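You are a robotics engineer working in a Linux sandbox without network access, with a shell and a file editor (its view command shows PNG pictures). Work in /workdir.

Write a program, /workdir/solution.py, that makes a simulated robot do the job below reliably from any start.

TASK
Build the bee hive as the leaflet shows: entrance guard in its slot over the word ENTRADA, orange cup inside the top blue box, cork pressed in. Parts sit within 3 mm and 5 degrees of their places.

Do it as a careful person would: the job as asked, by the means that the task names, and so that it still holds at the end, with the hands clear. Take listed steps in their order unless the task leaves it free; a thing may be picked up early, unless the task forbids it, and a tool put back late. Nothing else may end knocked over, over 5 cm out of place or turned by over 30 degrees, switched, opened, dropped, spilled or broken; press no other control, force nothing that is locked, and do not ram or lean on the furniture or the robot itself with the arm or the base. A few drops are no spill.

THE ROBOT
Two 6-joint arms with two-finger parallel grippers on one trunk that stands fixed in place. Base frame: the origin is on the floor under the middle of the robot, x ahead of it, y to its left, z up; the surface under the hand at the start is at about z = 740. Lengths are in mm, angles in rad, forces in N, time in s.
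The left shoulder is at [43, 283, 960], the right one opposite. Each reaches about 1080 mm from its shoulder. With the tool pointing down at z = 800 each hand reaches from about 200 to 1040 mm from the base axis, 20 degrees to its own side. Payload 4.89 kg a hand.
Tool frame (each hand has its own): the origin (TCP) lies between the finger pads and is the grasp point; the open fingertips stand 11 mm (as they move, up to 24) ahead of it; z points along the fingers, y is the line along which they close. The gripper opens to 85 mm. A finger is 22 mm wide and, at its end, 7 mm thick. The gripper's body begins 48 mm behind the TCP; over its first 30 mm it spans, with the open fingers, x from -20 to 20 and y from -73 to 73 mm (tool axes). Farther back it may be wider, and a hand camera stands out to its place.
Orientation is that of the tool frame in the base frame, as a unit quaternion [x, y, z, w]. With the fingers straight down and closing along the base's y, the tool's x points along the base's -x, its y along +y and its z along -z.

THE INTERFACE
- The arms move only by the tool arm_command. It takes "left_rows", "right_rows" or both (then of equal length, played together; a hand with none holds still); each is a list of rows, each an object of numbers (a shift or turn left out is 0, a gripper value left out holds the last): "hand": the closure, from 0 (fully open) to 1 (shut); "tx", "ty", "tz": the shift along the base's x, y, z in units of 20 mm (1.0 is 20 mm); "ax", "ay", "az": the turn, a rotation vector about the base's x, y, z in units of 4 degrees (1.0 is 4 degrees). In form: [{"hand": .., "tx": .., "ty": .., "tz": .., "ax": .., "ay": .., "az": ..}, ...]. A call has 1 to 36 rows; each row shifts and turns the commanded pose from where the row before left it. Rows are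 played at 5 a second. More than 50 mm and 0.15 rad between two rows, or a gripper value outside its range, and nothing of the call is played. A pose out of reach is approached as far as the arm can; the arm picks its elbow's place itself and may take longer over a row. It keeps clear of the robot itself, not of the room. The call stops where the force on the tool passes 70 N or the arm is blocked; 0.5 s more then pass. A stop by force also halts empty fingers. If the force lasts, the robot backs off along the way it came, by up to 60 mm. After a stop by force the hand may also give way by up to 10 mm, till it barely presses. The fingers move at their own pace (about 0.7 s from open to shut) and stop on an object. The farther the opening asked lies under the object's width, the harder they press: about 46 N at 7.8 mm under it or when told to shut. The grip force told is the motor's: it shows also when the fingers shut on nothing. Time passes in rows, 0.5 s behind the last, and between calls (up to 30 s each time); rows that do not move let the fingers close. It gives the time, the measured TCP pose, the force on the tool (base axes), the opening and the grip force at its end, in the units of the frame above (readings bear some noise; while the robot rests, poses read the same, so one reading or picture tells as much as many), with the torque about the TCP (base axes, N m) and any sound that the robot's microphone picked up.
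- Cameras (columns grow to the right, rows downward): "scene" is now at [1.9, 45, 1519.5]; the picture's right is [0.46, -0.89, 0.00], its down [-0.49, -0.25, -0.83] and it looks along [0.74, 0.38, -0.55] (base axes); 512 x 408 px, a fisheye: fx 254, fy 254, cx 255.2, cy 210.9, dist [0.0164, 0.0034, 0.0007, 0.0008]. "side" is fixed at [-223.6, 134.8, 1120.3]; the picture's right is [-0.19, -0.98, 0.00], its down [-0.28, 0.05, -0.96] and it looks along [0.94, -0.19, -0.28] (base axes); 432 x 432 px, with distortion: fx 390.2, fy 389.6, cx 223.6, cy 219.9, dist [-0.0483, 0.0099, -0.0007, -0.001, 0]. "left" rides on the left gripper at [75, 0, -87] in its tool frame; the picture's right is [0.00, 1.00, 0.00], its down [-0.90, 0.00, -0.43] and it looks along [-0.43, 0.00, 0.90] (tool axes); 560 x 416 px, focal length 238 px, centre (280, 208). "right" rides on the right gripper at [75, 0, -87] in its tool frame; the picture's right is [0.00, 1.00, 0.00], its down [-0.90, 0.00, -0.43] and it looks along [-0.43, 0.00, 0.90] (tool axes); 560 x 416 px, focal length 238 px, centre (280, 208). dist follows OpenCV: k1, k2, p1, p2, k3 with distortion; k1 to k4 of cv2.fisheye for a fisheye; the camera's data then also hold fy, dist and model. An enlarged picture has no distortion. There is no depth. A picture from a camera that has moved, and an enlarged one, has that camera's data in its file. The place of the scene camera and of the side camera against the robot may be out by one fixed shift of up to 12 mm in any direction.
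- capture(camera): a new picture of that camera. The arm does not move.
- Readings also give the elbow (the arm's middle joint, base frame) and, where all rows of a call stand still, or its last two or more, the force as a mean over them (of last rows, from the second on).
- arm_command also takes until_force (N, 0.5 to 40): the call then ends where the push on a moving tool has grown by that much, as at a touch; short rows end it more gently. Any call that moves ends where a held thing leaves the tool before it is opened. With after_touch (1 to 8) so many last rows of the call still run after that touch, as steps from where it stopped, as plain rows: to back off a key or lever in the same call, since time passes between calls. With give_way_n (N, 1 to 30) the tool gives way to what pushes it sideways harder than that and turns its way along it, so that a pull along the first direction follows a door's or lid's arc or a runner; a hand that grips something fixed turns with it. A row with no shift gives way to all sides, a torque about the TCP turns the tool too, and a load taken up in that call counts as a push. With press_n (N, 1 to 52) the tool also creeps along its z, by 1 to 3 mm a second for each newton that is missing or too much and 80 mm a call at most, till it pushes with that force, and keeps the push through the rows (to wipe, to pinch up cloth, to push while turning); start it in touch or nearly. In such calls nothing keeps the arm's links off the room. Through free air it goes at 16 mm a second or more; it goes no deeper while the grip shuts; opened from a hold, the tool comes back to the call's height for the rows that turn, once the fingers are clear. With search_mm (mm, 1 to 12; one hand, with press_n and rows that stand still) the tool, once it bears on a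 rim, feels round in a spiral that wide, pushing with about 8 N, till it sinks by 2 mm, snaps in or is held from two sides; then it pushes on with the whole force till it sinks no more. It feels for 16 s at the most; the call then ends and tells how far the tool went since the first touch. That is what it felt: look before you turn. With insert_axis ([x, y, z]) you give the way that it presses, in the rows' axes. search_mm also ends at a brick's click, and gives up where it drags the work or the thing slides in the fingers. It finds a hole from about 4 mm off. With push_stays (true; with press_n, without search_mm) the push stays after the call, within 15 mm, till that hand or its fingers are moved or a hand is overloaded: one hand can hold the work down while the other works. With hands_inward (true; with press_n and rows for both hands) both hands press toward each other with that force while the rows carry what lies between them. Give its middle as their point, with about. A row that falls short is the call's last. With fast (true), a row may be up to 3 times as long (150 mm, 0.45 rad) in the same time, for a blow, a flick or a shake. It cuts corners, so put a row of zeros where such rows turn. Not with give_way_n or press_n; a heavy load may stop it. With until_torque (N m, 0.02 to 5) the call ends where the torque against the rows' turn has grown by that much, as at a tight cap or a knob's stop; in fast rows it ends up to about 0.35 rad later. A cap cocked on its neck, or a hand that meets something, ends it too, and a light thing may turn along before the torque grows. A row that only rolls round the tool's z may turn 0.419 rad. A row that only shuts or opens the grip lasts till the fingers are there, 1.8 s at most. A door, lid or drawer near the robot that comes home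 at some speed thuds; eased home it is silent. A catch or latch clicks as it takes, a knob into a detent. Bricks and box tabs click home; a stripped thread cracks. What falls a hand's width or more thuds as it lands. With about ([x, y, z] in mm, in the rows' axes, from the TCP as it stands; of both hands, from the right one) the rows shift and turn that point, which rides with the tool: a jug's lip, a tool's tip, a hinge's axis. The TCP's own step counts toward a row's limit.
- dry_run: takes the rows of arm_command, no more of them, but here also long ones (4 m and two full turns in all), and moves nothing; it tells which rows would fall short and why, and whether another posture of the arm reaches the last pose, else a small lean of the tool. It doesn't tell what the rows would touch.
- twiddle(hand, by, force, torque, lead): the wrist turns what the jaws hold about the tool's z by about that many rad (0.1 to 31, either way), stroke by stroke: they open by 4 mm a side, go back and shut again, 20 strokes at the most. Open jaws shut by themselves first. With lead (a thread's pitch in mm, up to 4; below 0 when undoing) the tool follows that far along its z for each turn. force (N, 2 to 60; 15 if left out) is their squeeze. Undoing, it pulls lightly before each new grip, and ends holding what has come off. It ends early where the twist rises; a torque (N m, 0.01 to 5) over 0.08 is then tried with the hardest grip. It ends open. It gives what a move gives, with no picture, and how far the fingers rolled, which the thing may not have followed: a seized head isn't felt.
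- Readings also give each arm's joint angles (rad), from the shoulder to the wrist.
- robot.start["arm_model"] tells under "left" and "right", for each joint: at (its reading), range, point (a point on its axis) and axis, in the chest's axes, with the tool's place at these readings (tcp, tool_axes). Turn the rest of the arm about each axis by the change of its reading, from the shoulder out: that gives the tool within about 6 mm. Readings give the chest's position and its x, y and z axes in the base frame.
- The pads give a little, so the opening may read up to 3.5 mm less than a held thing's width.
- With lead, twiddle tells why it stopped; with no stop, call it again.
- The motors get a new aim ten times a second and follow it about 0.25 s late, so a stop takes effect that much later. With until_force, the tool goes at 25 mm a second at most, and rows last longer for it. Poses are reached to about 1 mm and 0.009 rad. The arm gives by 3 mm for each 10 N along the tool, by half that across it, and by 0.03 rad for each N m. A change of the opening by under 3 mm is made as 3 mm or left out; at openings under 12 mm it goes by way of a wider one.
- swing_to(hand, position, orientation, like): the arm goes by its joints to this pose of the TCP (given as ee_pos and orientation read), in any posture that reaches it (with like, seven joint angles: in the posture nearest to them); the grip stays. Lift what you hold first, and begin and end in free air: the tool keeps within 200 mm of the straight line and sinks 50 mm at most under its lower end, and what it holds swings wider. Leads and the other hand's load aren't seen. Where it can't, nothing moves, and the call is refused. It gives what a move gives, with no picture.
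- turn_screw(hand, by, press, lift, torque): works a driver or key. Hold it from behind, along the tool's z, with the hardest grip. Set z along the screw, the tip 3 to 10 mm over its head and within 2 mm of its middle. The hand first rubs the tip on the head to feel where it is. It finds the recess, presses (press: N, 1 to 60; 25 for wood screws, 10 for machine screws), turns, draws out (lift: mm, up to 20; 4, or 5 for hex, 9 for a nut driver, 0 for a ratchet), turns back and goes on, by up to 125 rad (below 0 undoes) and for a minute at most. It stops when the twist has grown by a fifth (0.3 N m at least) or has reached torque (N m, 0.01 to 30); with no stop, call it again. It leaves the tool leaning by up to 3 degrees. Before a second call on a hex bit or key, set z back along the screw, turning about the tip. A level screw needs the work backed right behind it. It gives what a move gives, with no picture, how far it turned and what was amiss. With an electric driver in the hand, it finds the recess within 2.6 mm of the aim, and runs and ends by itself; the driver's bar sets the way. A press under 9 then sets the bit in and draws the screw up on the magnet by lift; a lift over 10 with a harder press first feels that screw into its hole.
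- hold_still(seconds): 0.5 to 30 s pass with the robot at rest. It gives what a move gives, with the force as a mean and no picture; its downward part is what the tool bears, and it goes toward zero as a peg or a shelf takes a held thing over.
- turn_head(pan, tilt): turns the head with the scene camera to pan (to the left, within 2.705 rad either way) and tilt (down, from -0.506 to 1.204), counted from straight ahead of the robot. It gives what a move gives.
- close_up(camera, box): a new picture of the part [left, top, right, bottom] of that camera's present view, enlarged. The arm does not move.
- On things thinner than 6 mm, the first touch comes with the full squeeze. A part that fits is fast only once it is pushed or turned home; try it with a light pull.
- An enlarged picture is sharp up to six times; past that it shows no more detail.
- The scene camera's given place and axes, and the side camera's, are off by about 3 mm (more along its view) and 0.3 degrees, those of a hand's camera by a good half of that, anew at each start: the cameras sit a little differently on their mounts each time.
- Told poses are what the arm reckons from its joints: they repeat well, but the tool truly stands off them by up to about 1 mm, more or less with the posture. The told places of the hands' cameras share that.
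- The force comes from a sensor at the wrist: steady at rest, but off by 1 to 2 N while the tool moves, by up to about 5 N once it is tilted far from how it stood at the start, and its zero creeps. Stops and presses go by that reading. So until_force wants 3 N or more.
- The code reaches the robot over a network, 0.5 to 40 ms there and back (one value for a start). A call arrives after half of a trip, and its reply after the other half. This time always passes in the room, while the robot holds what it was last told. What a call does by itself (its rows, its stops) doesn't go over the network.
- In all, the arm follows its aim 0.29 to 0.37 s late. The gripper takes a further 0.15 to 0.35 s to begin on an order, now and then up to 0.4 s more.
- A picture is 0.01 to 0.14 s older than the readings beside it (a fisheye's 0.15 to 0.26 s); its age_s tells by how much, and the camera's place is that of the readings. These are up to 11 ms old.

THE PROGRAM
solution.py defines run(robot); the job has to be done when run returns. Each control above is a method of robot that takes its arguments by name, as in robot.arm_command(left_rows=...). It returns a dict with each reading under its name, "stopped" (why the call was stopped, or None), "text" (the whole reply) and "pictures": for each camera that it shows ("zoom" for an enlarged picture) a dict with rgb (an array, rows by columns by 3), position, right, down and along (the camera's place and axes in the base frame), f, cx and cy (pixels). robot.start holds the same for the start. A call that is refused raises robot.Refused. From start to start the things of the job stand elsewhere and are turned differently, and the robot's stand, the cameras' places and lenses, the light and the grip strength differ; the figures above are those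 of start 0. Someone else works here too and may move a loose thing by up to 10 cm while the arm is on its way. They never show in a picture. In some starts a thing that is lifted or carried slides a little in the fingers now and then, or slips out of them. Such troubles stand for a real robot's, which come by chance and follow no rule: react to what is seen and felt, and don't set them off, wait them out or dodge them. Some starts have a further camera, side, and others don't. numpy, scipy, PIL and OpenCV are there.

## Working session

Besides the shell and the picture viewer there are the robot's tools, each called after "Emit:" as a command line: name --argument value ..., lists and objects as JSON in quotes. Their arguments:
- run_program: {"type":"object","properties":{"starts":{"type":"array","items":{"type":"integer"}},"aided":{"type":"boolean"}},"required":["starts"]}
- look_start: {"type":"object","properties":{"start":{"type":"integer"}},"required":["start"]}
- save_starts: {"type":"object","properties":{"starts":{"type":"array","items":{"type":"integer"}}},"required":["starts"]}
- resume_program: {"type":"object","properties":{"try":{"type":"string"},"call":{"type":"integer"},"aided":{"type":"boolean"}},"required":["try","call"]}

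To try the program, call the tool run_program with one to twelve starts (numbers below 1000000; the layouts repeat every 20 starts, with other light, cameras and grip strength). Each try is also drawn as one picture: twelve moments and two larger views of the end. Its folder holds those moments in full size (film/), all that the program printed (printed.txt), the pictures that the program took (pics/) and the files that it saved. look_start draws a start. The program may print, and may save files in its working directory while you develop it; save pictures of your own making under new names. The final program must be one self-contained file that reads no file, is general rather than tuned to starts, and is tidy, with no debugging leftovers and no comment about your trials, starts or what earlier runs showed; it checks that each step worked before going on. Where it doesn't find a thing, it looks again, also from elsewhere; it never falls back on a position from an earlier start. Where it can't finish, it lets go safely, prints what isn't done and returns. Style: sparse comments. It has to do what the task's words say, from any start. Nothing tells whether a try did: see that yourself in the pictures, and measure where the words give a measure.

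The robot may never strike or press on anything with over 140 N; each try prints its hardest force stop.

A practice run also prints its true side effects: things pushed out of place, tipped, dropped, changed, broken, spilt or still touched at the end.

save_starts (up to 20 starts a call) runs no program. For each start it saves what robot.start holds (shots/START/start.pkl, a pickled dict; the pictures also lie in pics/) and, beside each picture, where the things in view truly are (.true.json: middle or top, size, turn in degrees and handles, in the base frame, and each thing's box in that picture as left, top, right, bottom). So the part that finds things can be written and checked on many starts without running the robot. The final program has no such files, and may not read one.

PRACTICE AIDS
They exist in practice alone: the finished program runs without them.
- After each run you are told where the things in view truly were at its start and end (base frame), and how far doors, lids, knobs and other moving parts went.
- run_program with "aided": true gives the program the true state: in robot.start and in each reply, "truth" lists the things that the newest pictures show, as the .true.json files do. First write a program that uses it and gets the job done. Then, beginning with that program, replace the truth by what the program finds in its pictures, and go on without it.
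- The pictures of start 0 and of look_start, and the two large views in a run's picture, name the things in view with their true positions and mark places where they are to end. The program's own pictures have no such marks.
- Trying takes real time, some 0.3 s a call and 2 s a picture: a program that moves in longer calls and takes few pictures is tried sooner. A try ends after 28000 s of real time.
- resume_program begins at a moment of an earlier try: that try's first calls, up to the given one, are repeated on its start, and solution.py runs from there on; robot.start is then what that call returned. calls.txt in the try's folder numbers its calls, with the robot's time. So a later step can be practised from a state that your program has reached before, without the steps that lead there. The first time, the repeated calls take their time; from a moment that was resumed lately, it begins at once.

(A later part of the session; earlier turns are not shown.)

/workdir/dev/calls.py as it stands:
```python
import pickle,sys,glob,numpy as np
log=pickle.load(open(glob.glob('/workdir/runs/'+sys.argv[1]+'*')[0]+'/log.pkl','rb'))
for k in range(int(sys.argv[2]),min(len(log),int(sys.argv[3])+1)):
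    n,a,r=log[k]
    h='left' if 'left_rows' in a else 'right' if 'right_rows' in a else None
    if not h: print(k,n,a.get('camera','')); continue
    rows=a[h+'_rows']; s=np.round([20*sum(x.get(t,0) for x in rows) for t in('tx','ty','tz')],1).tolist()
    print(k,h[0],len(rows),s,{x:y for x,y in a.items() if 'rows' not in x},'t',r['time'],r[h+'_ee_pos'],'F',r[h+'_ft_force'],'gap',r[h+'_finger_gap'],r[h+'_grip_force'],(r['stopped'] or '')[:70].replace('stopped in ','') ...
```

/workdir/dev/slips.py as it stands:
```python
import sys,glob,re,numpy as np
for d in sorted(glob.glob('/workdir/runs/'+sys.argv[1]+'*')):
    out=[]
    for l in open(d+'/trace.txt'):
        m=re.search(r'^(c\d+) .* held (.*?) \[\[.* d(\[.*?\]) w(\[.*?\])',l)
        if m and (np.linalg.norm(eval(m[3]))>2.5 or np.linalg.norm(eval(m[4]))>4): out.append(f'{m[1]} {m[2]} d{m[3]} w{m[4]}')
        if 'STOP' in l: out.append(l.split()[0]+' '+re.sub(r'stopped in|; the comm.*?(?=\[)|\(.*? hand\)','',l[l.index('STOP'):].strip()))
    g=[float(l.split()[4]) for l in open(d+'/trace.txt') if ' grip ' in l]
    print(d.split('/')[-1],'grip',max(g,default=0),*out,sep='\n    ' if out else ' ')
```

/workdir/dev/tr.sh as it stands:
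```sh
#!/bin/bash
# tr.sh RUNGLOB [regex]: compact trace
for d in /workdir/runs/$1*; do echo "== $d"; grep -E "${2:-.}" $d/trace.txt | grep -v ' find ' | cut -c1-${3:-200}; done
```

Emit:
run_program --starts '[45,47,48,49,50,51]'

```text
start 45: the program ran to its end; ended at 658 s after 265 calls; force stops 0; side effects: none; picture: runs/014_start45/film.png
truly, at the start (base frame, mm): entrance guard middle [904.0, 431.0, 753.0], turned -123.0 degrees; brood box middle [894.0, 152.0, 766.0], turned -91.0 degrees; upper brood box middle [845.0, -132.0, 766.0], turned 18.0 degrees; honey super middle [682.0, 165.0, 761.0], turned 46.0 degrees; honey super middle [669.0, -219.0, 761.0], turned -112.0 degrees; feeder cup middle [689.0, 317.0, 753.0], turned 84.0 degrees; hive lid middle [881.0, -308.0, 760.0], turned -15.0 degrees; vent cork middle [903.0, 26.0, 754.0], turned 101.0 degrees; parts block middle [835.0, 305.0, 748.0], turned -90.0 degrees
truly, at the end (base frame, mm): entrance guard middle [609.0, 420.0, 751.0], turned -1.0 degrees; brood box middle [780.0, 10.0, 791.0], turned -90.0 degrees; upper brood box middle [845.0, -132.0, 766.0], turned 18.0 degrees; honey super middle [682.0, 165.0, 761.0], turned 46.0 degrees; honey super middle [669.0, -219.0, 761.0], turned -112.0 degrees; feeder cup middle [689.0, 317.0, 753.0], turned 84.0 degrees; hive lid middle [881.0, -308.0, 760.0], turned -15.0 degrees; vent cork middle [671.0, -386.0, 754.0], turned 56.0 degrees
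yellow box: in its place
guard: it could not be taken
guard: it is nowhere to be seen
Stopped: the guard could not be put in its place
Not done: guard, green box, blue box, blue box, cup, lid, cork

start 47: the program ran to its end; ended at 447 s after 225 calls; force stops 0; side effects: none; picture: runs/014_start47/film.png
truly, at the start (base frame, mm): entrance guard middle [690.0, 276.0, 753.0], turned 179.0 degrees; brood box middle [846.0, 162.0, 766.0], turned 59.0 degrees; upper brood box middle [857.0, -143.0, 766.0], turned 74.0 degrees; honey super middle [653.0, 159.0, 761.0], turned -25.0 degrees; honey super middle [674.0, -166.0, 761.0], turned -110.0 degrees; feeder cup middle [767.0, 391.0, 753.0], turned -86.0 degrees; hive lid middle [805.0, -363.0, 760.0], turned -115.0 degrees; vent cork middle [717.0, 317.0, 754.0], turned 123.0 degrees; parts block middle [835.0, 305.0, 748.0], turned -90.0 degrees
truly, at the end (base frame, mm): entrance guard middle [713.0, 9.0, 799.0], turned -90.0 degrees; brood box middle [782.0, 10.0, 791.0], turned -90.0 degrees; upper brood box middle [786.0, 9.0, 836.0], turned 90.0 degrees; honey super middle [785.0, 10.0, 911.0], turned 90.0 degrees; honey super middle [786.0, 9.0, 876.0], turned 90.0 degrees; feeder cup middle [785.0, 10.0, 908.0], turned -146.0 degrees; hive lid middle [785.0, 9.0, 945.0], turned -90.0 degrees; vent cork middle [785.0, 9.0, 951.0], turned 94.0 degrees
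yellow box: in its place
guard: in its place
green box: in its place
blue box: in its place
blue box: in its place
cup: in its place
lid: in its place
cork: in its place

start 48: the program ran to its end; ended at 458 s after 239 calls; force stops 0; side effects: none; picture: runs/014_start48/film.png
truly, at the start (base frame, mm): entrance guard middle [997.0, 204.0, 753.0], turned -139.0 degrees; brood box middle [837.0, 168.0, 766.0], turned -95.0 degrees; upper brood box middle [817.0, -144.0, 766.0], turned -53.0 degrees; honey super middle [587.0, 130.0, 761.0], turned 5.0 degrees; honey super middle [640.0, -143.0, 761.0], turned -91.0 degrees; feeder cup middle [705.0, 395.0, 753.0], turned 8.0 degrees; hive lid middle [721.0, -341.0, 760.0], turned -44.0 degrees; vent cork middle [614.0, 258.0, 754.0], turned 141.0 degrees; parts block middle [785.0, 305.0, 748.0], turned -90.0 degrees
truly, at the end (base frame, mm): entrance guard middle [663.0, 9.0, 799.0], turned -90.0 degrees; brood box middle [732.0, 9.0, 791.0], turned -90.0 degrees; upper brood box middle [735.0, 9.0, 836.0], turned -90.0 degrees; honey super middle [736.0, 10.0, 911.0], turned -90.0 degrees; honey super middle [735.0, 9.0, 876.0], turned -90.0 degrees; feeder cup middle [735.0, 10.0, 908.0], turned -53.0 degrees; hive lid middle [736.0, 9.0, 945.0], turned -90.0 degrees; vent cork middle [736.0, 9.0, 951.0], turned 113.0 degrees
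yellow box: in its place
guard: in its place
green box: in its place
blue box: in its place
blue box: in its place
cup: in its place
lid: in its place
cork: in its place

start 49: the program ran to its end; ended at 569 s after 337 calls; force stops 0; side effects: none; picture: runs/014_start49/film.png
truly, at the start (base frame, mm): entrance guard middle [721.0, 325.0, 753.0], turned 34.0 degrees; brood box middle [774.0, 117.0, 766.0], turned -96.0 degrees; upper brood box middle [771.0, -212.0, 766.0], turned -91.0 degrees; honey super middle [585.0, 113.0, 761.0], turned -5.0 degrees; honey super middle [622.0, -201.0, 761.0], turned 85.0 degrees; feeder cup middle [647.0, 244.0, 753.0], turned 13.0 degrees; hive lid middle [705.0, -389.0, 760.0], turned -141.0 degrees; vent cork middle [777.0, 350.0, 754.0], turned -102.0 degrees; parts block middle [785.0, 255.0, 748.0], turned -90.0 degrees
truly, at the end (base frame, mm): entrance guard middle [663.0, -40.0, 799.0], turned -90.0 degrees; brood box middle [732.0, -40.0, 791.0], turned -90.0 degrees; upper brood box middle [736.0, -41.0, 836.0], turned -90.0 degrees; honey super middle [735.0, -40.0, 911.0], turned 90.0 degrees; honey super middle [735.0, -40.0, 876.0], turned 90.0 degrees; feeder cup middle [735.0, -40.0, 908.0], turned -32.0 degrees; hive lid middle [736.0, -39.0, 945.0], turned -90.0 degrees; vent cork middle [777.0, 350.0, 754.0], turned -102.0 degrees
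yellow box: in its place
guard: in its place
green box: in its place
blue box: in its place
blue box: in its place
cup: in its place
lid: in its place
cork: it could not be taken
cork: it could not be taken
cork: it could not be taken
Stopped: the cork could not be put in its place
Not done: cork

start 50: the program ran to its end; ended at 637 s after 305 calls; force stops 1, the hardest at 70 N; side effects: none; picture: runs/014_start50/film.png
truly, at the start (base frame, mm): entrance guard middle [858.0, -38.0, 753.0], turned 93.0 degrees; brood box middle [832.0, 129.0, 766.0], turned -94.0 degrees; upper brood box middle [777.0, -202.0, 766.0], turned -74.0 degrees; honey super middle [632.0, 171.0, 761.0], turned -68.0 degrees; honey super middle [598.0, -209.0, 761.0], turned 95.0 degrees; feeder cup middle [749.0, 347.0, 753.0], turned -96.0 degrees; hive lid middle [719.0, -386.0, 760.0], turned -47.0 degrees; vent cork middle [577.0, 299.0, 754.0], turned -114.0 degrees; parts block middle [785.0, 255.0, 748.0], turned -90.0 degrees; feeder bottle middle [780.0, -645.0, 822.0], turned -180.0 degrees
truly, at the end (base frame, mm): entrance guard middle [662.0, -41.0, 799.0], turned -90.0 degrees; brood box middle [732.0, -40.0, 791.0], turned -90.0 degrees; upper brood box middle [735.0, -41.0, 836.0], turned -90.0 degrees; honey super middle [735.0, -42.0, 911.0], turned -89.0 degrees; honey super middle [735.0, -41.0, 876.0], turned 91.0 degrees; feeder cup middle [735.0, -41.0, 908.0], turned -139.0 degrees; hive lid middle [735.0, -42.0, 945.0], turned -89.0 degrees; vent cork middle [735.0, -42.0, 951.0], turned -146.0 degrees
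cork: no way to take it
yellow box: in its place
guard: in its place
green box: in its place
blue box: in its place
blue box: in its place
cup: in its place
lid: in its place
cork: in its place

start 51: the program ran to its end; ended at 1920 s after 829 calls; force stops 0; side effects: none; picture: runs/014_start51/film.png
truly, at the start (base frame, mm): entrance guard middle [841.0, 47.0, 753.0], turned -6.0 degrees; brood box middle [843.0, 163.0, 766.0], turned 5.0 degrees; upper brood box middle [820.0, -124.0, 766.0], turned -146.0 degrees; honey super middle [644.0, 202.0, 761.0], turned -92.0 degrees; honey super middle [618.0, -123.0, 761.0], turned -132.0 degrees; feeder cup middle [632.0, 381.0, 753.0], turned -35.0 degrees; hive lid middle [667.0, -309.0, 760.0], turned -86.0 degrees; vent cork middle [583.0, 68.0, 754.0], turned -97.0 degrees; parts block middle [785.0, 305.0, 748.0], turned -90.0 degrees; feeder bottle middle [780.0, -595.0, 822.0], turned -180.0 degrees
truly, at the end (base frame, mm): entrance guard middle [662.0, 10.0, 799.0], turned -90.0 degrees; brood box middle [731.0, 10.0, 791.0], turned -90.0 degrees; upper brood box middle [735.0, 9.0, 836.0], turned -90.0 degrees; honey super middle [735.0, 10.0, 911.0], turned -90.0 degrees; honey super middle [735.0, 10.0, 876.0], turned -90.0 degrees; feeder cup middle [735.0, 10.0, 908.0], turned -95.0 degrees; hive lid middle [736.0, 11.0, 945.0], turned -90.0 degrees; vent cork middle [583.0, 68.0, 754.0], turned -97.0 degrees
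cork: no way to take it
yellow box: in its place
cork: it is nowhere to be seen
guard: in its place
cork: it is nowhere to be seen
green box: in its place
cork: no way to take it
blue box: in its place
cork: no way to take it
blue box: in its place
cork: it is nowhere to be seen
cup: in its place
cork: no way to take it
lid: stopped on the way
lid: in its place
cork: it is nowhere to be seen
cork: it is nowhere to be seen
cork: it is nowhere to be seen
Stopped: the cork could not be put in its place
Not done: cork
```

```bash
cd /workdir && ls runs/014_start45 | grep -v '^f[0-9]'; python3 dev/slips.py 014
```

```text
calls.txt
film
film.png
log.pkl
pics
printed.txt
solution.py
trace.txt
views.pkl
014_start45
    grip
    44.2
    c112 guard d[-0.0, -0.2, 2.6] w[0.3, -2.5, -0.5]
014_start47 grip 61.9
014_start48 grip 40.1
014_start49
    grip
    50.1
    c79 guard d[0.9, -0.0, 0.7] w[-0.1, 4.4, -0.5]
    c81 guard d[-0.9, -0.0, -0.7] w[0.2, -4.3, 0.5]
    c83 guard d[0.9, 0.0, 0.6] w[-0.3, 4.3, -0.5]
    c88 guard d[-1.0, -0.0, -0.6] w[0.3, -4.7, 0.6]
    c94 guard d[1.5, 0.0, 0.4] w[-0.4, 5.8, -0.7]
    c99 guard d[-1.3, -0.1, -0.7] w[0.6, -5.7, 1.0]
    c101 guard d[1.7, -0.0, 0.5] w[0.1, 7.1, -0.1]
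    c103 guard d[-1.7, 0.0, -0.7] w[-0.0, -7.3, -0.1]
014_start50
    grip
    38.0
    c204 blue box d[0.3, -0.0, 3.3] w[0.4, 1.8, 0.3]
    c287 STOP left  row 7 : the force on the tool passed its limit at 70 N (the readings are from after the  [0.6, -0.9, 5.1] [736.3, -39.7, 989.6] 594.30
014_start51
    grip
    45.2
    c283 green box d[0.1, 0.1, 2.8] w[-0.2, 0.6, -0.1]
    c612 STOP right  row 7 : the held thing left the tool[0.1, -0.5, 0.8] [734.5, -132.1, 1004.5] 1463.40
```

```bash
cd /workdir && dev/tr.sh 014_start45 'guard|lower' 140 | head -24;  dev/tr.sh 014_start49 'cork' 140 | head -9; dev/tr.sh 014_start49 'cork' 140 | tail -6; grep -m8 cork runs/014_start51/trace.txt | cut -c1-140;  python3 dev/calls.py 014_start50 284 296
```

```text
== /workdir/runs/014_start45
c28 25s #9 spot guard [[921.1, 418.2, 741.0] yaw -123.4 tilt 38.0 e0.97 c0.93 s1.00 m18] d[-6.6, -5.8, -0.2] w[0.0, 0.0, -0.8]
c29 25s #10 spot guard [[921.0, 418.4, 739.8] yaw -123.3 tilt 37.9 e0.99 c0.91 s1.00 m33] d[-0.0, 0.2, -1.1] w[0.0, 0.1, 0.0]
c29 25s plan guard [left cost 2.3 later None drop 14.0 place lean 19 cam 180 at [721.0, 11.0, 776.0]] from [921.0, 418.0, 739.0] lean 19
c52 28s lower [-0.34, 0.37, -0.56] [0.3, 0.7, 1.1] [-0.08, 0.05, -0.01]
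c73 29s lower [0.07, 0.36, 0.09] [-0.5, 0.3, 1.9] [-0.19, -0.02, -0.07]
c76 29s plan guard [left cost 2.3 later None drop 14.0 place lean 19 cam 180 at [720.0, 9.0, 776.0]] from [921.0, 418.0, 739.0] lean 19
c80 30s #32 spot guard [[903.5, 409.9, 756.1] yaw 147.2 tilt 90.0 e0.87 c0.90 s1.00 m16] d[5.7, 2.5, -0.6] w[-59.6, 34.7, -57.5]
c81 30s #33 spot guard [[903.2, 410.1, 756.3] yaw 146.8 tilt 90.0 e0.79 c0.81 s1.00 m16] d[-0.2, 0.2, 0.2] w[0.1, 0.1, -0.4]
c81 31s plan guard [left cost 9.6 later 2.3162625062994424 drop 0.0 place lean 56 cam -58 at [627.0, 424.0, 741.0]] from [903.0, 410.0, 756.
c86 31s #35 spot guard [[902.3, 410.8, 756.6] yaw 147.2 tilt 90.0 e0.85 c0.90 s0.61 m13] d[-0.9, 0.7, 0.2] w[0.0, 0.0, 0.4]
c87 31s #36 spot guard [[902.0, 411.3, 757.4] yaw 146.9 tilt 90.0 e0.74 c0.88 s0.61 m10] d[-0.2, 0.4, 0.7] w[0.0, 0.0, -0.2]
c90 33s plan guard [left cost 9.4 later 2.3162625062994424 drop 0.0 place lean 56 cam -58 at [627.0, 424.0, 741.0]] from [902.0, 412.0, 758.
c93 34s #38 spot guard [[923.0, 414.8, 741.2] yaw -123.1 tilt 38.0 e0.96 c0.89 s0.60 m19] d[-2.2, -7.8, 0.6] w[59.5, -35.1, 57.7]
c94 34s #39 spot guard [[922.8, 414.7, 741.1] yaw -123.4 tilt 37.9 e0.98 c0.91 s0.59 m27] d[-0.0, -0.1, -0.2] w[0.0, 0.0, -0.2]
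c94 35s plan guard [left cost 2.3 later None drop 14.0 place lean 19 cam 180 at [720.0, 9.0, 776.0]] from [923.0, 415.0, 741.0] lean 19
c99 36s #41 spot guard [[904.4, 405.1, 756.1] yaw 146.9 tilt 90.0 e0.89 c0.91 s1.00 m17] d[4.8, 1.5, -2.2] w[-59.5, 34.9, -57.7]
c100 36s #42 spot guard [[904.2, 405.3, 756.3] yaw 146.8 tilt 90.0 e0.78 c0.91 s1.00 m15] d[-0.3, 0.3, 0.3] w[0.1, 0.1, -0.1]
c100 37s plan guard [left cost 9.5 later 2.3162625062994424 drop 0.0 place lean 56 cam -58 at [627.0, 424.0, 741.0]] from [904.0, 406.0, 757
c105 37s #44 spot guard [[903.4, 406.3, 756.9] yaw 148.1 tilt 90.0 e0.89 c0.87 s0.59 m14] d[-0.9, 1.0, 0.2] w[0.0, 0.0, 1.2]
c106 37s #45 spot guard [[902.7, 406.8, 757.6] yaw 146.7 tilt 90.0 e0.78 c0.85 s0.59 m12] d[-0.2, 0.1, 0.5] w[0.0, 0.0, -1.3]
c109 38s #47 between guard [[904.9, 404.5, 759.0] yaw 150.9 tilt 90.0 e0.51 c0.50 s0.96 m-99] d[1.0, -1.7, 0.9] w[-0.0, -0.0, 4.2]
c112 38s #48 held guard [[903.3, 404.7, 776.1] yaw 150.5 tilt 88.4 e0.90 c0.93 s0.73 m23] d[-0.0, -0.2, 2.6] w[0.3, -2.5, -0.5]
c117 38s #49 held guard [[627.3, 423.1, 813.3] yaw -89.9 tilt 37.9 e0.87 c0.48 s0.75 m18] d[0.1, -0.1, -0.4] w[-0.1, -0.3, 0.2]
== /workdir/runs/014_start49
c29 29s #14 spot cork [[777.3, 349.4, 739.9] yaw 0.0 tilt 0.0 e0.92 c0.86 s1.00 m7] d[-14.2, -3.9, -0.1] w[0.0, -0.0, 0.0]
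c32 29s #20 spot cork [[777.6, 349.9, 739.7] yaw 0.0 tilt 0.0 e0.95 c0.83 s1.00 m8] d[0.3, 0.5, -0.0] w[0.0, -0.0, 0.0]
c34 31s #22 spot cork [[777.8, 349.5, 739.4] yaw 0.0 tilt 0.0 e0.86 c0.85 s1.00 m5] d[0.2, -0.4, -0.2] w[-0.0, -0.0, -0.0]
c35 31s #23 spot cork [[777.9, 349.9, 739.4] yaw -0.0 tilt 0.0 e0.87 c0.91 s1.00 m18] d[0.1, 0.4, 0.2] w[-0.0, -0.0, -0.0]
c35 31s plan cork [left cost 1.0 later None drop 0.0 place lean 0 cam 150 at [734.0, -41.0, 937.0]] from [778.0, 350.0, 740.0] lean 0
c40 32s #30 spot cork [[777.7, 350.5, 739.6] yaw -0.0 tilt 0.0 e0.90 c0.71 s0.93 m19] d[-0.2, 0.6, -0.0] w[0.0, -0.0, 0.0]
c56 33s plan cork [left cost 1.0 later None drop 0.0 place lean 0 cam 150 at [735.0, -40.0, 938.0]] from [778.0, 350.0, 740.0] lean 0
c234 43s plan cork [left cost 1.0 later None drop 0.0 place lean 0 cam 150 at [735.0, -40.0, 938.0]] from [778.0, 350.0, 740.0] lean 0
c329 98s #163 spot cork [[780.7, 350.4, 738.0] yaw -26.7 tilt 4.3 e0.65 c0.91 s1.00 m2] d[0.7, -0.1, -1.1] w[-1.7, 1.4, -0.2]
c331 98s #164 spot cork [[780.6, 350.6, 740.0] yaw -27.3 tilt 6.8 e0.93 c0.86 s1.00 m6] d[-0.0, -0.1, 0.8] w[-0.4, -0.9, -0.7]
c332 99s #165 spot cork [[777.6, 349.8, 739.9] yaw -0.0 tilt 0.0 e0.83 c0.89 s1.00 m15] d[-1.3, -0.1, -0.3] w[-2.2, 6.2, 27.2]
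c332 100s plan cork [left cost 1.0 later None drop 0.0 place lean 0 cam 150 at [736.0, -40.0, 938.0]] from [778.0, 350.0, 740.0] lean 0
c335 102s #167 spot cork [[779.8, 349.8, 737.9] yaw 0.1 tilt 3.6 e0.75 c0.93 s1.00 m6] d[1.4, -0.1, -1.8] w[0.2, -3.6, 0.1]
c336 103s #168 spot cork [[778.1, 350.3, 739.5] yaw 60.5 tilt 0.9 e0.64 c0.96 s1.00 m3] d[-1.0, 0.5, 1.5] w[-1.3, 2.6, 60.4]
c8 16s find cork [[568.8, 52.9, 739.4] yaw -0.0 tilt 0.0 e0.58 c0.37 s0.78 m-0]
c54 39s #22 spot cork [[577.2, 71.7, 740.1] yaw -0.0 tilt 0.0 e0.49 c0.15 s1.00 m-99] d[7.9, 8.7, 0.1] w[-0.0, 0.0, -0.0]
c56 44s #23 spot cork [[652.8, 171.9, 759.7] yaw 98.2 tilt 102.5 e0.71 c0.44 s0.67 m4] d[97.1, 110.9, 2.7] w[74.5, 84.7, 69.1]
c57 44s #24 spot cork [[653.7, 172.6, 757.5] yaw 96.5 tilt 102.1 e0.44 c0.35 s0.69 m-99] d[0.6, 0.3, -1.5] w[-0.0, 0.0, -0.1]
c59 45s #25 spot cork [[576.9, 68.2, 740.2] yaw 0.0 tilt 0.0 e0.56 c0.07 s1.00 m-99] d[7.6, 5.2, 0.2] w[-0.0, -0.0, 0.0]
c66 47s find cork [[818.6, -131.8, 751.9] yaw 46.6 tilt 90.0 e0.75 c0.74 s0.78 m3]
c68 51s #26 spot cork [[934.7, -45.6, 759.8] yaw 76.6 tilt 72.5 e0.78 c0.43 s1.00 m4] d[118.9, 92.7, 12.2] w[-8.7, -15.4, 29.8]
c69 52s #27 spot cork [[937.2, -41.9, 754.8] yaw 72.8 tilt 73.2 e0.41 c0.82 s0.93 m-99] d[2.3, 2.9, -5.1] w[0.9, 0.6, -3.7]
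284 l 3 [0, 0, 0] {} t 587.9 [736.4, -39.9, 1019.0] F [-0.1, 0.1, 1.1] gap 0.0 30.0  
285 l 6 [-0.5, 0.4, -20.5] {'until_force': 6} t 589.8 [735.6, -39.3, 998.5] F [0.8, 0.0, 1.0] gap 0.0 30.3  
286 l 10 [0.3, -0.2, -12.0] {'until_force': 4} t 592.4 [735.5, -39.4, 990.8] F [0.1, 0.2, 1.9] gap 0.0 28.3 row 10 (left hand): the force on the tool changed by as muc 
287 l 20 [0.0, 0.0, 0.0] {'press_n': 50} t 594.3 [736.3, -39.7, 989.6] F [0.6, -0.9, 5.1] gap 0.0 27.9 row 7 (left hand): the force on the tool passed its limit a ['heard: snap']
288 l 8 [-0.4, 0.2, 35.9] {} t 596.6 [736.5, -39.5, 1024.8] F [0.1, -0.2, 0.4] gap 0.0 30.7  
289 l 3 [0, 0, 0] {} t 598.7 [736.5, -39.5, 1024.8] F [-0.2, -0.3, 0.7] gap 60.3 0.1  
290 close_up left
291 l 12 [17.0, 30.3, -6.1] {} t 602.2 [754.0, -9.5, 1019.3] F [-0.1, 0.0, 0.8] gap 60.3 0.0  
292 close_up left
293 l 36 [-42.8, -42.5, -0.5] {} t 610.3 [711.2, -51.5, 1018.7] F [0.3, -0.5, 0.4] gap 60.3 0.0  
294 l 5 [-5.6, -5.0, -0.1] {} t 612.0 [705.3, -56.5, 1018.6] F [0.6, 0.5, 0.5] gap 60.3 0.0  
295 close_up left
296 l 2 [29.7, 14.6, -0.9] {} t 613.3 [735.5, -41.8, 1018.6] F [-1.1, 0.5, 0.8] gap 60.3 0.1  
```

```bash
cd /workdir && ls && wc -l src/*.py
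```

```text
__pycache__
dev
pics
runs
shots
solution.py
src
start0
view
   74 src/00_head.py
  346 src/10_shapes.py
  351 src/20_vision.py
   90 src/40_arm.py
   86 src/50_hand.py
  102 src/60_world.py
  242 src/70_plan.py
  590 src/80_job.py
  104 src/90_debug.py
 1985 total
```

```bash
cd /workdir && cat src/00_head.py src/10_shapes.py
```

```text
"""Builds the bee hive of the leaflet.

Parts are located by fitting edge models to camera pictures. A small planner picks a
hand, a grasp and a path that keep clear of everything seen. Every part is measured
again in the hand before it is set down, and once more in its place afterwards.
"""
import itertools
import math

import cv2
import numpy as np
from scipy.optimize import least_squares
from scipy.spatial.transform import Rotation

X, Y, Z = np.eye(3)
HANDS = ("left", "right")


# ---------------------------------------------------------------- rigid motions

def frame(position=(0, 0, 0), rotation=None):
    pose = np.eye(4)
    pose[:3, 3] = position
    if rotation is not None:
        pose[:3, :3] = rotation
    return pose


def spin(vector):
    return cv2.Rodrigues(np.asarray(vector, float))[0]


def turn(axis, degrees):
    return frame(rotation=spin(axis * math.radians(degrees)))


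def turn_vector(rotation):
    return Rotation.from_matrix(rotation).as_rotvec()


def inverse(pose):
    return frame(-pose[:3, :3].T @ pose[:3, 3], pose[:3, :3].T)


def carry(pose, points):
    return np.asarray(points, float) @ pose[:3, :3].T + pose[:3, 3]


def shifted(pose, shift):
    return frame(pose[:3, 3] + shift, pose[:3, :3])


def unit(vector):
    return vector / np.maximum(np.linalg.norm(vector, axis=-1, keepdims=True), 1e-9)


def heading(vector):
    return math.degrees(math.atan2(vector[1], vector[0]))


def angle_between(a, b):
    return math.degrees(math.acos(np.clip(unit(a) @ unit(b), -1, 1)))


def difference(a, b):
    """Distance in mm and angle in degrees between two poses."""
    cosine = (np.trace(a[:3, :3].T @ b[:3, :3]) - 1) / 2
    return float(np.linalg.norm(a[:3, 3] - b[:3, 3])), math.degrees(math.acos(np.clip(cosine, -1, 1)))


def between(a, b, share):
    rotation = spin(turn_vector(b[:3, :3] @ a[:3, :3].T) * share) @ a[:3, :3]
    return frame(a[:3, 3] + share * (b[:3, 3] - a[:3, 3]), rotation)


# ---------------------------------------------------------------- part models
# A part's frame lies at the middle of its underside, z up, its front towards -y.

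OUTER, INNER, SPIGOT = 62.0, 45.0, 7.0
LEVEL = np.eye(4)


class Shape:
    """Edges to see a thing by, solids to hide and to collide, and its ways of resting."""

    def __init__(self, name, spacing, height):
        self.name, self.spacing, self.height = name, spacing, height
        self.points, self.tangents, self.tags = np.zeros((0, 3)), np.zeros((0, 3)), np.zeros(0, "U6")
        self.solids, self.skin = [], np.zeros((0, 3))
        self.rests, self.tumbles = [LEVEL], []
        self.twins = [LEVEL]
        self.lookalikes = [LEVEL]
        self.round = False

    def add(self, points, tangents, tag):
        self.points = np.vstack([self.points, points])
        self.tangents = np.vstack([self.tangents, np.broadcast_to(tangents, np.shape(points))])
        self.tags = np.append(self.tags, [tag] * len(points))

    def line(self, a, b, tag="edge", spacing=None):
        a, b = np.array(a, float), np.array(b, float)
        count = max(1, round(np.linalg.norm(b - a) / (spacing or self.spacing)) - 1)
        self.add(np.linspace(a, b, count + 2)[1:-1], unit(b - a), tag)

    def loop(self, corners, tag="edge", spacing=None):
        for a, b in zip(corners, corners[1:] + corners[:1]):
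            self.line(a, b, tag, spacing)

    def rectangle(self, xs, ys, z, tag="edge"):
        self.loop([(xs[0], ys[0], z), (xs[1], ys[0], z), (xs[1], ys[1], z), (xs[0], ys[1], z)], tag)

    def posts(self, xs, ys, zs, tag="edge"):
        for x, y in itertools.product(xs, ys):
            self.line((x, y, zs[0]), (x, y, zs[1]), tag)

    def ring(self, radius, z, tag="edge", axes=LEVEL, count=32):
        a = np.arange(count) * 2 * np.pi / count
        self.add(carry(axes, np.c_[radius * np.cos(a), radius * np.sin(a), np.full(count, z)]),
                 np.c_[-np.sin(a), np.cos(a), np.zeros(count)] @ axes[:3, :3].T, tag)

    def block(self, xs, ys, zs, axes=LEVEL):
        ends = np.array([xs, ys, zs], float)
        self.solids.append((axes @ frame(ends.mean(1)), np.abs(ends[:, 1] - ends[:, 0]) / 2, False))

    def drum(self, radius, zs, axes=LEVEL):
        half = np.array([radius, radius, (zs[1] - zs[0]) / 2])
        self.solids.append((axes @ frame(Z * sum(zs) / 2), half, True))

    def paint(self, xs, ys, zs, axes=LEVEL):
        self.skin = np.vstack([self.skin, carry(axes, list(itertools.product(xs, ys, zs)))])

    def paint_round(self, radius, zs, count=12):
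        for a in np.arange(count) * 2 * np.pi / count:
            self.paint([radius * math.cos(a)], [radius * math.sin(a)], zs)

    @property
    def middle(self):
        return Z * self.height / 2

    @property
    def radius(self):
        return float(np.linalg.norm(self.points - self.middle, axis=1).max())

    def lowest(self, pose):
        corners = np.array(list(itertools.product((-1, 1), repeat=3)))
        blocks = [carry(axes, corners * half) for axes, half, is_round in self.solids if not is_round]
        return carry(pose, np.vstack([self.points, *blocks]))[:, 2].min()

    def outline(self, eye):
        """Edge points, their tangents and tags, with the sides of round solids as seen from eye."""
        points, tangents = [self.points], [self.tangents]
        for axes, half, is_round in self.solids:
            if is_round:
                e = carry(inverse(axes), eye)
                spread = math.acos(min(1, half[0] / max(math.hypot(e[0], e[1]), 1e-6)))
                for a in math.atan2(e[1], e[0]) + np.array([-spread, spread]):
                    foot = np.array([half[0] * math.cos(a), half[0] * math.sin(a), 0])
                    points.append(carry(axes, foot + np.outer(np.linspace(-0.7, 0.7, 5), half[2] * Z)))
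                    tangents.append(np.tile(axes[:3, 2], (5, 1)))
        points = np.vstack(points)
        return points, np.vstack(tangents), np.append(self.tags, ["edge"] * (len(points) - len(self.tags)))


def add_walls(shape, foot):
    top, outer, inner = shape.height, (-OUTER, OUTER), (-INNER, INNER)
    shape.rectangle(outer, outer, top)
    shape.rectangle(inner, inner, top)
    shape.posts(outer, outer, (foot, top))
    for side in (-1, 1):
        shape.block(outer, (side * INNER, side * OUTER), (foot, top))
        shape.block((side * INNER, side * OUTER), outer, (foot, top))
    for quarter in range(4):
        shape.paint(np.linspace(-53, 35, 6), [53.5], [top], turn(Z, 90 * quarter))


def base_shape():
    shape = Shape("base", 8, 31)
    add_walls(shape, 22)
    shape.rectangle((-44.8, 44.8), (-44.8, 44.8), 22)
    shape.loop([(-61.6, -62, 22), (-61.6, -96.8, 22), (61.6, -96.8, 22), (61.6, -62, 22)])
    shape.rectangle((-61.8, 61.8), (-97, 61.8), 0, "weak")
    shape.posts((-61.8, 61.8), (-97,), (0, 22))
    shape.block((-61.6, 61.6), (-96.8, 61.6), (0, 22))
    shape.paint(np.linspace(-52, 52, 5), [-70], [22])
    shape.paint([-52, 52], [-88], [22])
    shape.lookalikes = [turn(Z, 90 * k) for k in range(4)]
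    return shape


def box_shape(name, height, floor, hole):
    shape = Shape(name, 8, height)
    add_walls(shape, SPIGOT)
    shape.rectangle((-OUTER, OUTER), (-OUTER, OUTER), SPIGOT, "weak")
    shape.rectangle((-44.6, 44.6), (-44.6, 44.6), floor, "weak")
    shape.rectangle((-43, 43), (-43, 43), 0, "weak")
    shape.ring(hole, floor, count=20)
    shape.block((-44, 44), (-44, 44), (0, floor))
    for x, y in itertools.product((-1, 1), (-1, 1)):
        shape.line((x * INNER, y * INNER, height), (x * OUTER, y * INNER, height), "seam", 3)
    for quarter in range(4):
        shape.paint(np.linspace(-45, 45, 3), [OUTER], [15, height - 8], turn(Z, 90 * quarter))
        shape.paint(np.linspace(-53, 35, 4), [53.5], [SPIGOT], turn(Z, 90 * quarter))
    shape.twins = [LEVEL, turn(Z, 180)]
    shape.lookalikes = [LEVEL, turn(Z, 90)]
    return with_tumbles(shape, 90)


def resting(shape, rotation):
    """The pose in which a shape, so turned, lies on z = 0 with its middle over the origin."""
    pose = rotation @ frame(-shape.middle)
    return shifted(pose, -Z * shape.lowest(pose))


def with_tumbles(shape, period):
    """Adds the ways in which a fallen part may lean; its looks repeat after period degrees."""
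    for tilt in range(0, 181, 15):
        count = max(1, round(period / 15 * math.sin(math.radians(tilt))))
        shape.tumbles += [resting(shape, turn(X, tilt) @ turn(Z, period * k / count)) for k in range(count)]
    return shape


def yellow_shape():
    shape = box_shape("yellow box", 52, 9, 32)
    wall, back, front, top = -OUTER, -OUTER - 5.2, -OUTER - 8, 37
    for k in (-1, 1):
        shape.loop([(k * 25, wall, top), (k * 25, front, top), (k * 14, front, top), (k * 14, back, top),
                    (k * 21, back, top), (k * 21, wall, top)], "rail", 2.5)
        shape.line((k * 25, front, 9), (k * 25, front, top), "rail", 4)
        shape.line((k * 14, front, 12), (k * 14, front, top), "rail", 4)
        shape.block((k * 25, k * 21), (front, wall), (9, top))
        shape.block((k * 25, k * 14), (front, back), (9, top))
    shape.line((-25, front, 9), (25, front, 9), "rail", 5)
    shape.ring(4.9, 0, "rail", frame((0, wall, 29)) @ turn(X, 90), 8)
    shape.block((-25, 25), (front, wall), (9, 12))
    shape.twins = [LEVEL]
    shape.lookalikes = [turn(Z, 90 * k) for k in range(4)]
    return shape


def blue_shape():
    shape = box_shape("blue box", 42, 12, 19)
    for k in (-1, 1):
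        shape.rectangle((k * 28, k * 36), (-28, 28), 12)
    return shape


def lid_shape():
    shape = Shape("lid", 8, 40)
    plate = (-63.7, 63.7)
    shape.rectangle(plate, plate, 23)
    shape.rectangle(plate, plate, 7.6, "weak")
    shape.block(plate, plate, (7.6, 23))
    shape.block((-44, 44), (-44, 44), (0, 7.6))
    shape.ring(7.9, 23, count=28)
    for k in (-1, 1):
        cleat = (k * 36.4, k * 51.5), (-53.3, 53.3)
        shape.rectangle(*cleat, 39.9)
        shape.rectangle(*cleat, 23, "weak")
        shape.block(*cleat, (23, 39.9))
        shape.paint([k * 44], np.linspace(-44, 44, 5), [39.9])
        shape.paint([k * 20], np.linspace(-50, 50, 5), [23])
        shape.paint([k * 55], np.linspace(-50, 50, 5), [7.6])
        shape.paint([k * 63.7], np.linspace(-50, 50, 3), [15])
        shape.paint(np.linspace(-50, 50, 3), [k * 63.7], [15])
    shape.rectangle((-44, 44), (-44, 44), 0.5, "weak")
    shape.twins = [LEVEL, turn(Z, 180)]
    return with_tumbles(shape, 180)


def round_rests(shape, radius):
    shape.round = True
    shape.rests = [LEVEL, frame(Z * radius) @ turn(X, 90) @ frame(-shape.middle),
                   frame(Z * shape.height) @ turn(X, 180)]
    shape.twins = [turn(Z, 15 * k) for k in range(24)]
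    with_tumbles(shape, 1)


def cup_shape():
    shape = Shape("cup", 3, 26)
    shape.ring(18, 26)
    shape.ring(14.9, 26)
    shape.ring(18, 0.3, "weak")
    shape.drum(18, (0.3, 26))
    shape.paint_round(16.5, [26])
    shape.paint_round(18, [7, 19])
    shape.paint_round(10, [0.3], 6)
    round_rests(shape, 18)
    return shape


def cork_shape():
    shape = Shape("cork", 3, 28)
    shape.ring(11.1, 27.9, "weak")
    shape.ring(11.95, 26.8)
    shape.ring(11.95, 9.7)
    shape.ring(7.7, 0.8, count=20)
    shape.drum(11.95, (9.7, 26.8))
    shape.drum(11.1, (20, 27.9))
    shape.drum(7.7, (0.8, 9.7))
    shape.paint_round(7, [27.9], 8)
    shape.paint_round(12, [17], 10)
    shape.paint_round(4, [0.8], 4)
    round_rests(shape, 12)
    return shape


def guard_shape():
    shape = Shape("guard", 3, 44)
    for y in (-2, 2):
        shape.loop([(-20, y, 44), (20, y, 44), (20, y, 2.4), (17.6, y, 0), (-17.6, y, 0), (-20, y, 2.4)])
        shape.paint([-14, -5, 5, 14], [y], [6, 17, 28, 38])
    for k in (-1, 1):
        for y in (-2, 2):
            shape.line((k * 20, y, 2.4), (k * 17.6, y, 0), spacing=0.9)
        shape.line((k * 20, -2, 44), (k * 20, 2, 44), spacing=1.3)
    shape.paint([-14, -5, 5, 14], [0], [44])
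    shape.block((-20, 20), (-2, 2), (2.4, 44))
    shape.block((-17.6, 17.6), (-2, 2), (0, 44))
    spout = frame((0, -2, 18)) @ turn(X, 90)
    shape.ring(5.5, 16, axes=spout, count=16)
    shape.drum(5.5, (0, 16), spout)
    # It leans on its spout and one edge of the plate, or lies on its back.
    tilts = [turn(X, 38), turn(X, -90), turn(X, 128), turn(X, 42.2) @ turn(Y, 90), turn(X, 42.2) @ turn(Y, -90)]
    shape.rests = [resting(shape, tilt) for tilt in tilts]
    shape.tumbles = shape.rests + [resting(shape, turn(X, tilt) @ turn(Y, 90 * k)) for tilt in (-55, -25, 5) for k in range(4)]
    return shape


def block_shape():
    shape = Shape("parts block", 7, 17)
    shape.rectangle((-35, 35), (-55, 55), 17)
    shape.rectangle((-35, 35), (-55, 55), 0, "weak")
    shape.rectangle((-21, 21), (26, 30), 17)
    shape.ring(8.6, 17, axes=frame((0, -28, 0)), count=12)
    shape.block((-35, 35), (-55, 55), (0, 17))
    shape.paint([-25, 0, 25], [-46, -8, 12, 44], [17])
    shape.lookalikes = [LEVEL, turn(Z, 180)]
    return shape


def leaflet_shape():
    shape = Shape("leaflet", 16, 265)
    board = frame((0, -96, 0)) @ turn(X, -27.5)
    shape.loop([tuple(carry(board, c)) for c in ((-210, 0, 0), (210, 0, 0), (210, 0, 297), (-210, 0, 297))])
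    shape.block((-210, 210), (0, 3), (0, 297), board)
    shape.block((-210, 210), (-93, 96), (0, 1.5))
    return shape


BASE, YELLOW, BLUE, LID = base_shape(), yellow_shape(), blue_shape(), lid_shape()
GREEN = box_shape("green box", 52, 9, 24)
CUP, CORK, GUARD = cup_shape(), cork_shape(), guard_shape()
BLOCK, LEAFLET = block_shape(), leaflet_shape()
POST = Shape("unknown thing", 1, 170)
POST.drum(26, (0, 170))


class Solids:
    """The solids of several placed shapes, for tests of sight and of distance."""

    def __init__(self, placed):
        rows = [(pose @ axes, half, is_round) for shape, pose in placed for axes, half, is_round in shape.solids]
        self.centre = np.array([row[0][:3, 3] for row in rows]).reshape(-1, 3)
        self.axes = np.array([row[0][:3, :3] for row in rows]).reshape(-1, 3, 3)
        self.half = np.array([row[1] for row in rows]).reshape(-1, 3)
        self.is_round = np.array([row[2] for row in rows], bool)

    def cast(self, points, rays, grow):
        """How far along each ray, as a share of it, the first solid begins; 1 where there is none."""
        start = (points - self.centre[:, None]) @ self.axes
        ray = rays @ self.axes
        ray[np.abs(ray) < 1e-9] = 1e-9
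        half = self.half[:, None] + grow
        a, b = (-half - start) / ray, (half - start) / ray
        near, far = np.minimum(a, b).max(2), np.maximum(a, b).min(2)
        if self.is_round.any():
            p, d = start[self.is_round, :, :2], ray[self.is_round, :, :2]
            dd, pd = (d * d).sum(2), (p * d).sum(2)
            chord = np.sqrt(np.maximum(pd * pd - dd * ((p * p).sum(2) - half[self.is_round, :, 0] ** 2), 0))
            near[self.is_round] = np.maximum(near[self.is_round], (-pd - chord) / dd)
            far[self.is_round] = np.minimum(far[self.is_round], (-pd + chord) / dd)
        return np.where((near < far) & (far > 0), near, 1).min(0, initial=1)

    def hide(self, points, eye, grow=-0.15):
        return self.cast(points, eye - points, grow) < 1

    def sink(self, points, level):
        """How far points can sink till they meet a solid or the level."""
        depth = points[:, 2] - level
        return depth * self.cast(points, np.outer(depth, (1e-4, 1e-4, -1)), 0)

    def gaps(self, spheres, limit=60.0):
        """How far each sphere (x, y, z, radius) is from the nearest solid, up to limit."""
        points, radii = spheres[:, :3], spheres[:, 3]
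        reach = np.linalg.norm(self.half, axis=1)[:, None] + radii + limit
        squared = (self.centre ** 2).sum(1)[:, None] + (points ** 2).sum(1) - 2 * self.centre @ points.T
        solid, sphere = np.nonzero(squared < reach ** 2)
        local = np.einsum("ni,nij->nj", points[sphere] - self.centre[solid], self.axes[solid])
        out = np.abs(local) - self.half[solid]
        is_round = self.is_round[solid]
        out[is_round, 0] = np.hypot(local[is_round, 0], local[is_round, 1]) - self.half[solid[is_round], 0]
        out[is_round, 1] = -1e3
        distance = np.linalg.norm(np.maximum(out, 0), axis=1) + np.minimum(out.max(1), 0)
        gaps = np.full(len(spheres), float(limit))
        np.minimum.at(gaps, sphere, distance - radii[sphere])
        return gaps

    def room_for(self, shape, pose):
        """How near a shape comes to these solids; below zero where it would be inside them."""
        cores = [np.r_[axes[:3, 3], half.min()] for axes, half, _ in shape.solids]
        return self.gaps(moved(pose, np.vstack([balls(shape.points, 0), cores]))).min()


def balls(points, radius):
    points = np.reshape(np.array(list(points), float), (-1, 3))
    return np.c_[points, np.full(len(points), float(radius))]


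def moved(pose, spheres):
    return np.c_[carry(pose, spheres[:, :3]), spheres[:, 3]]
```

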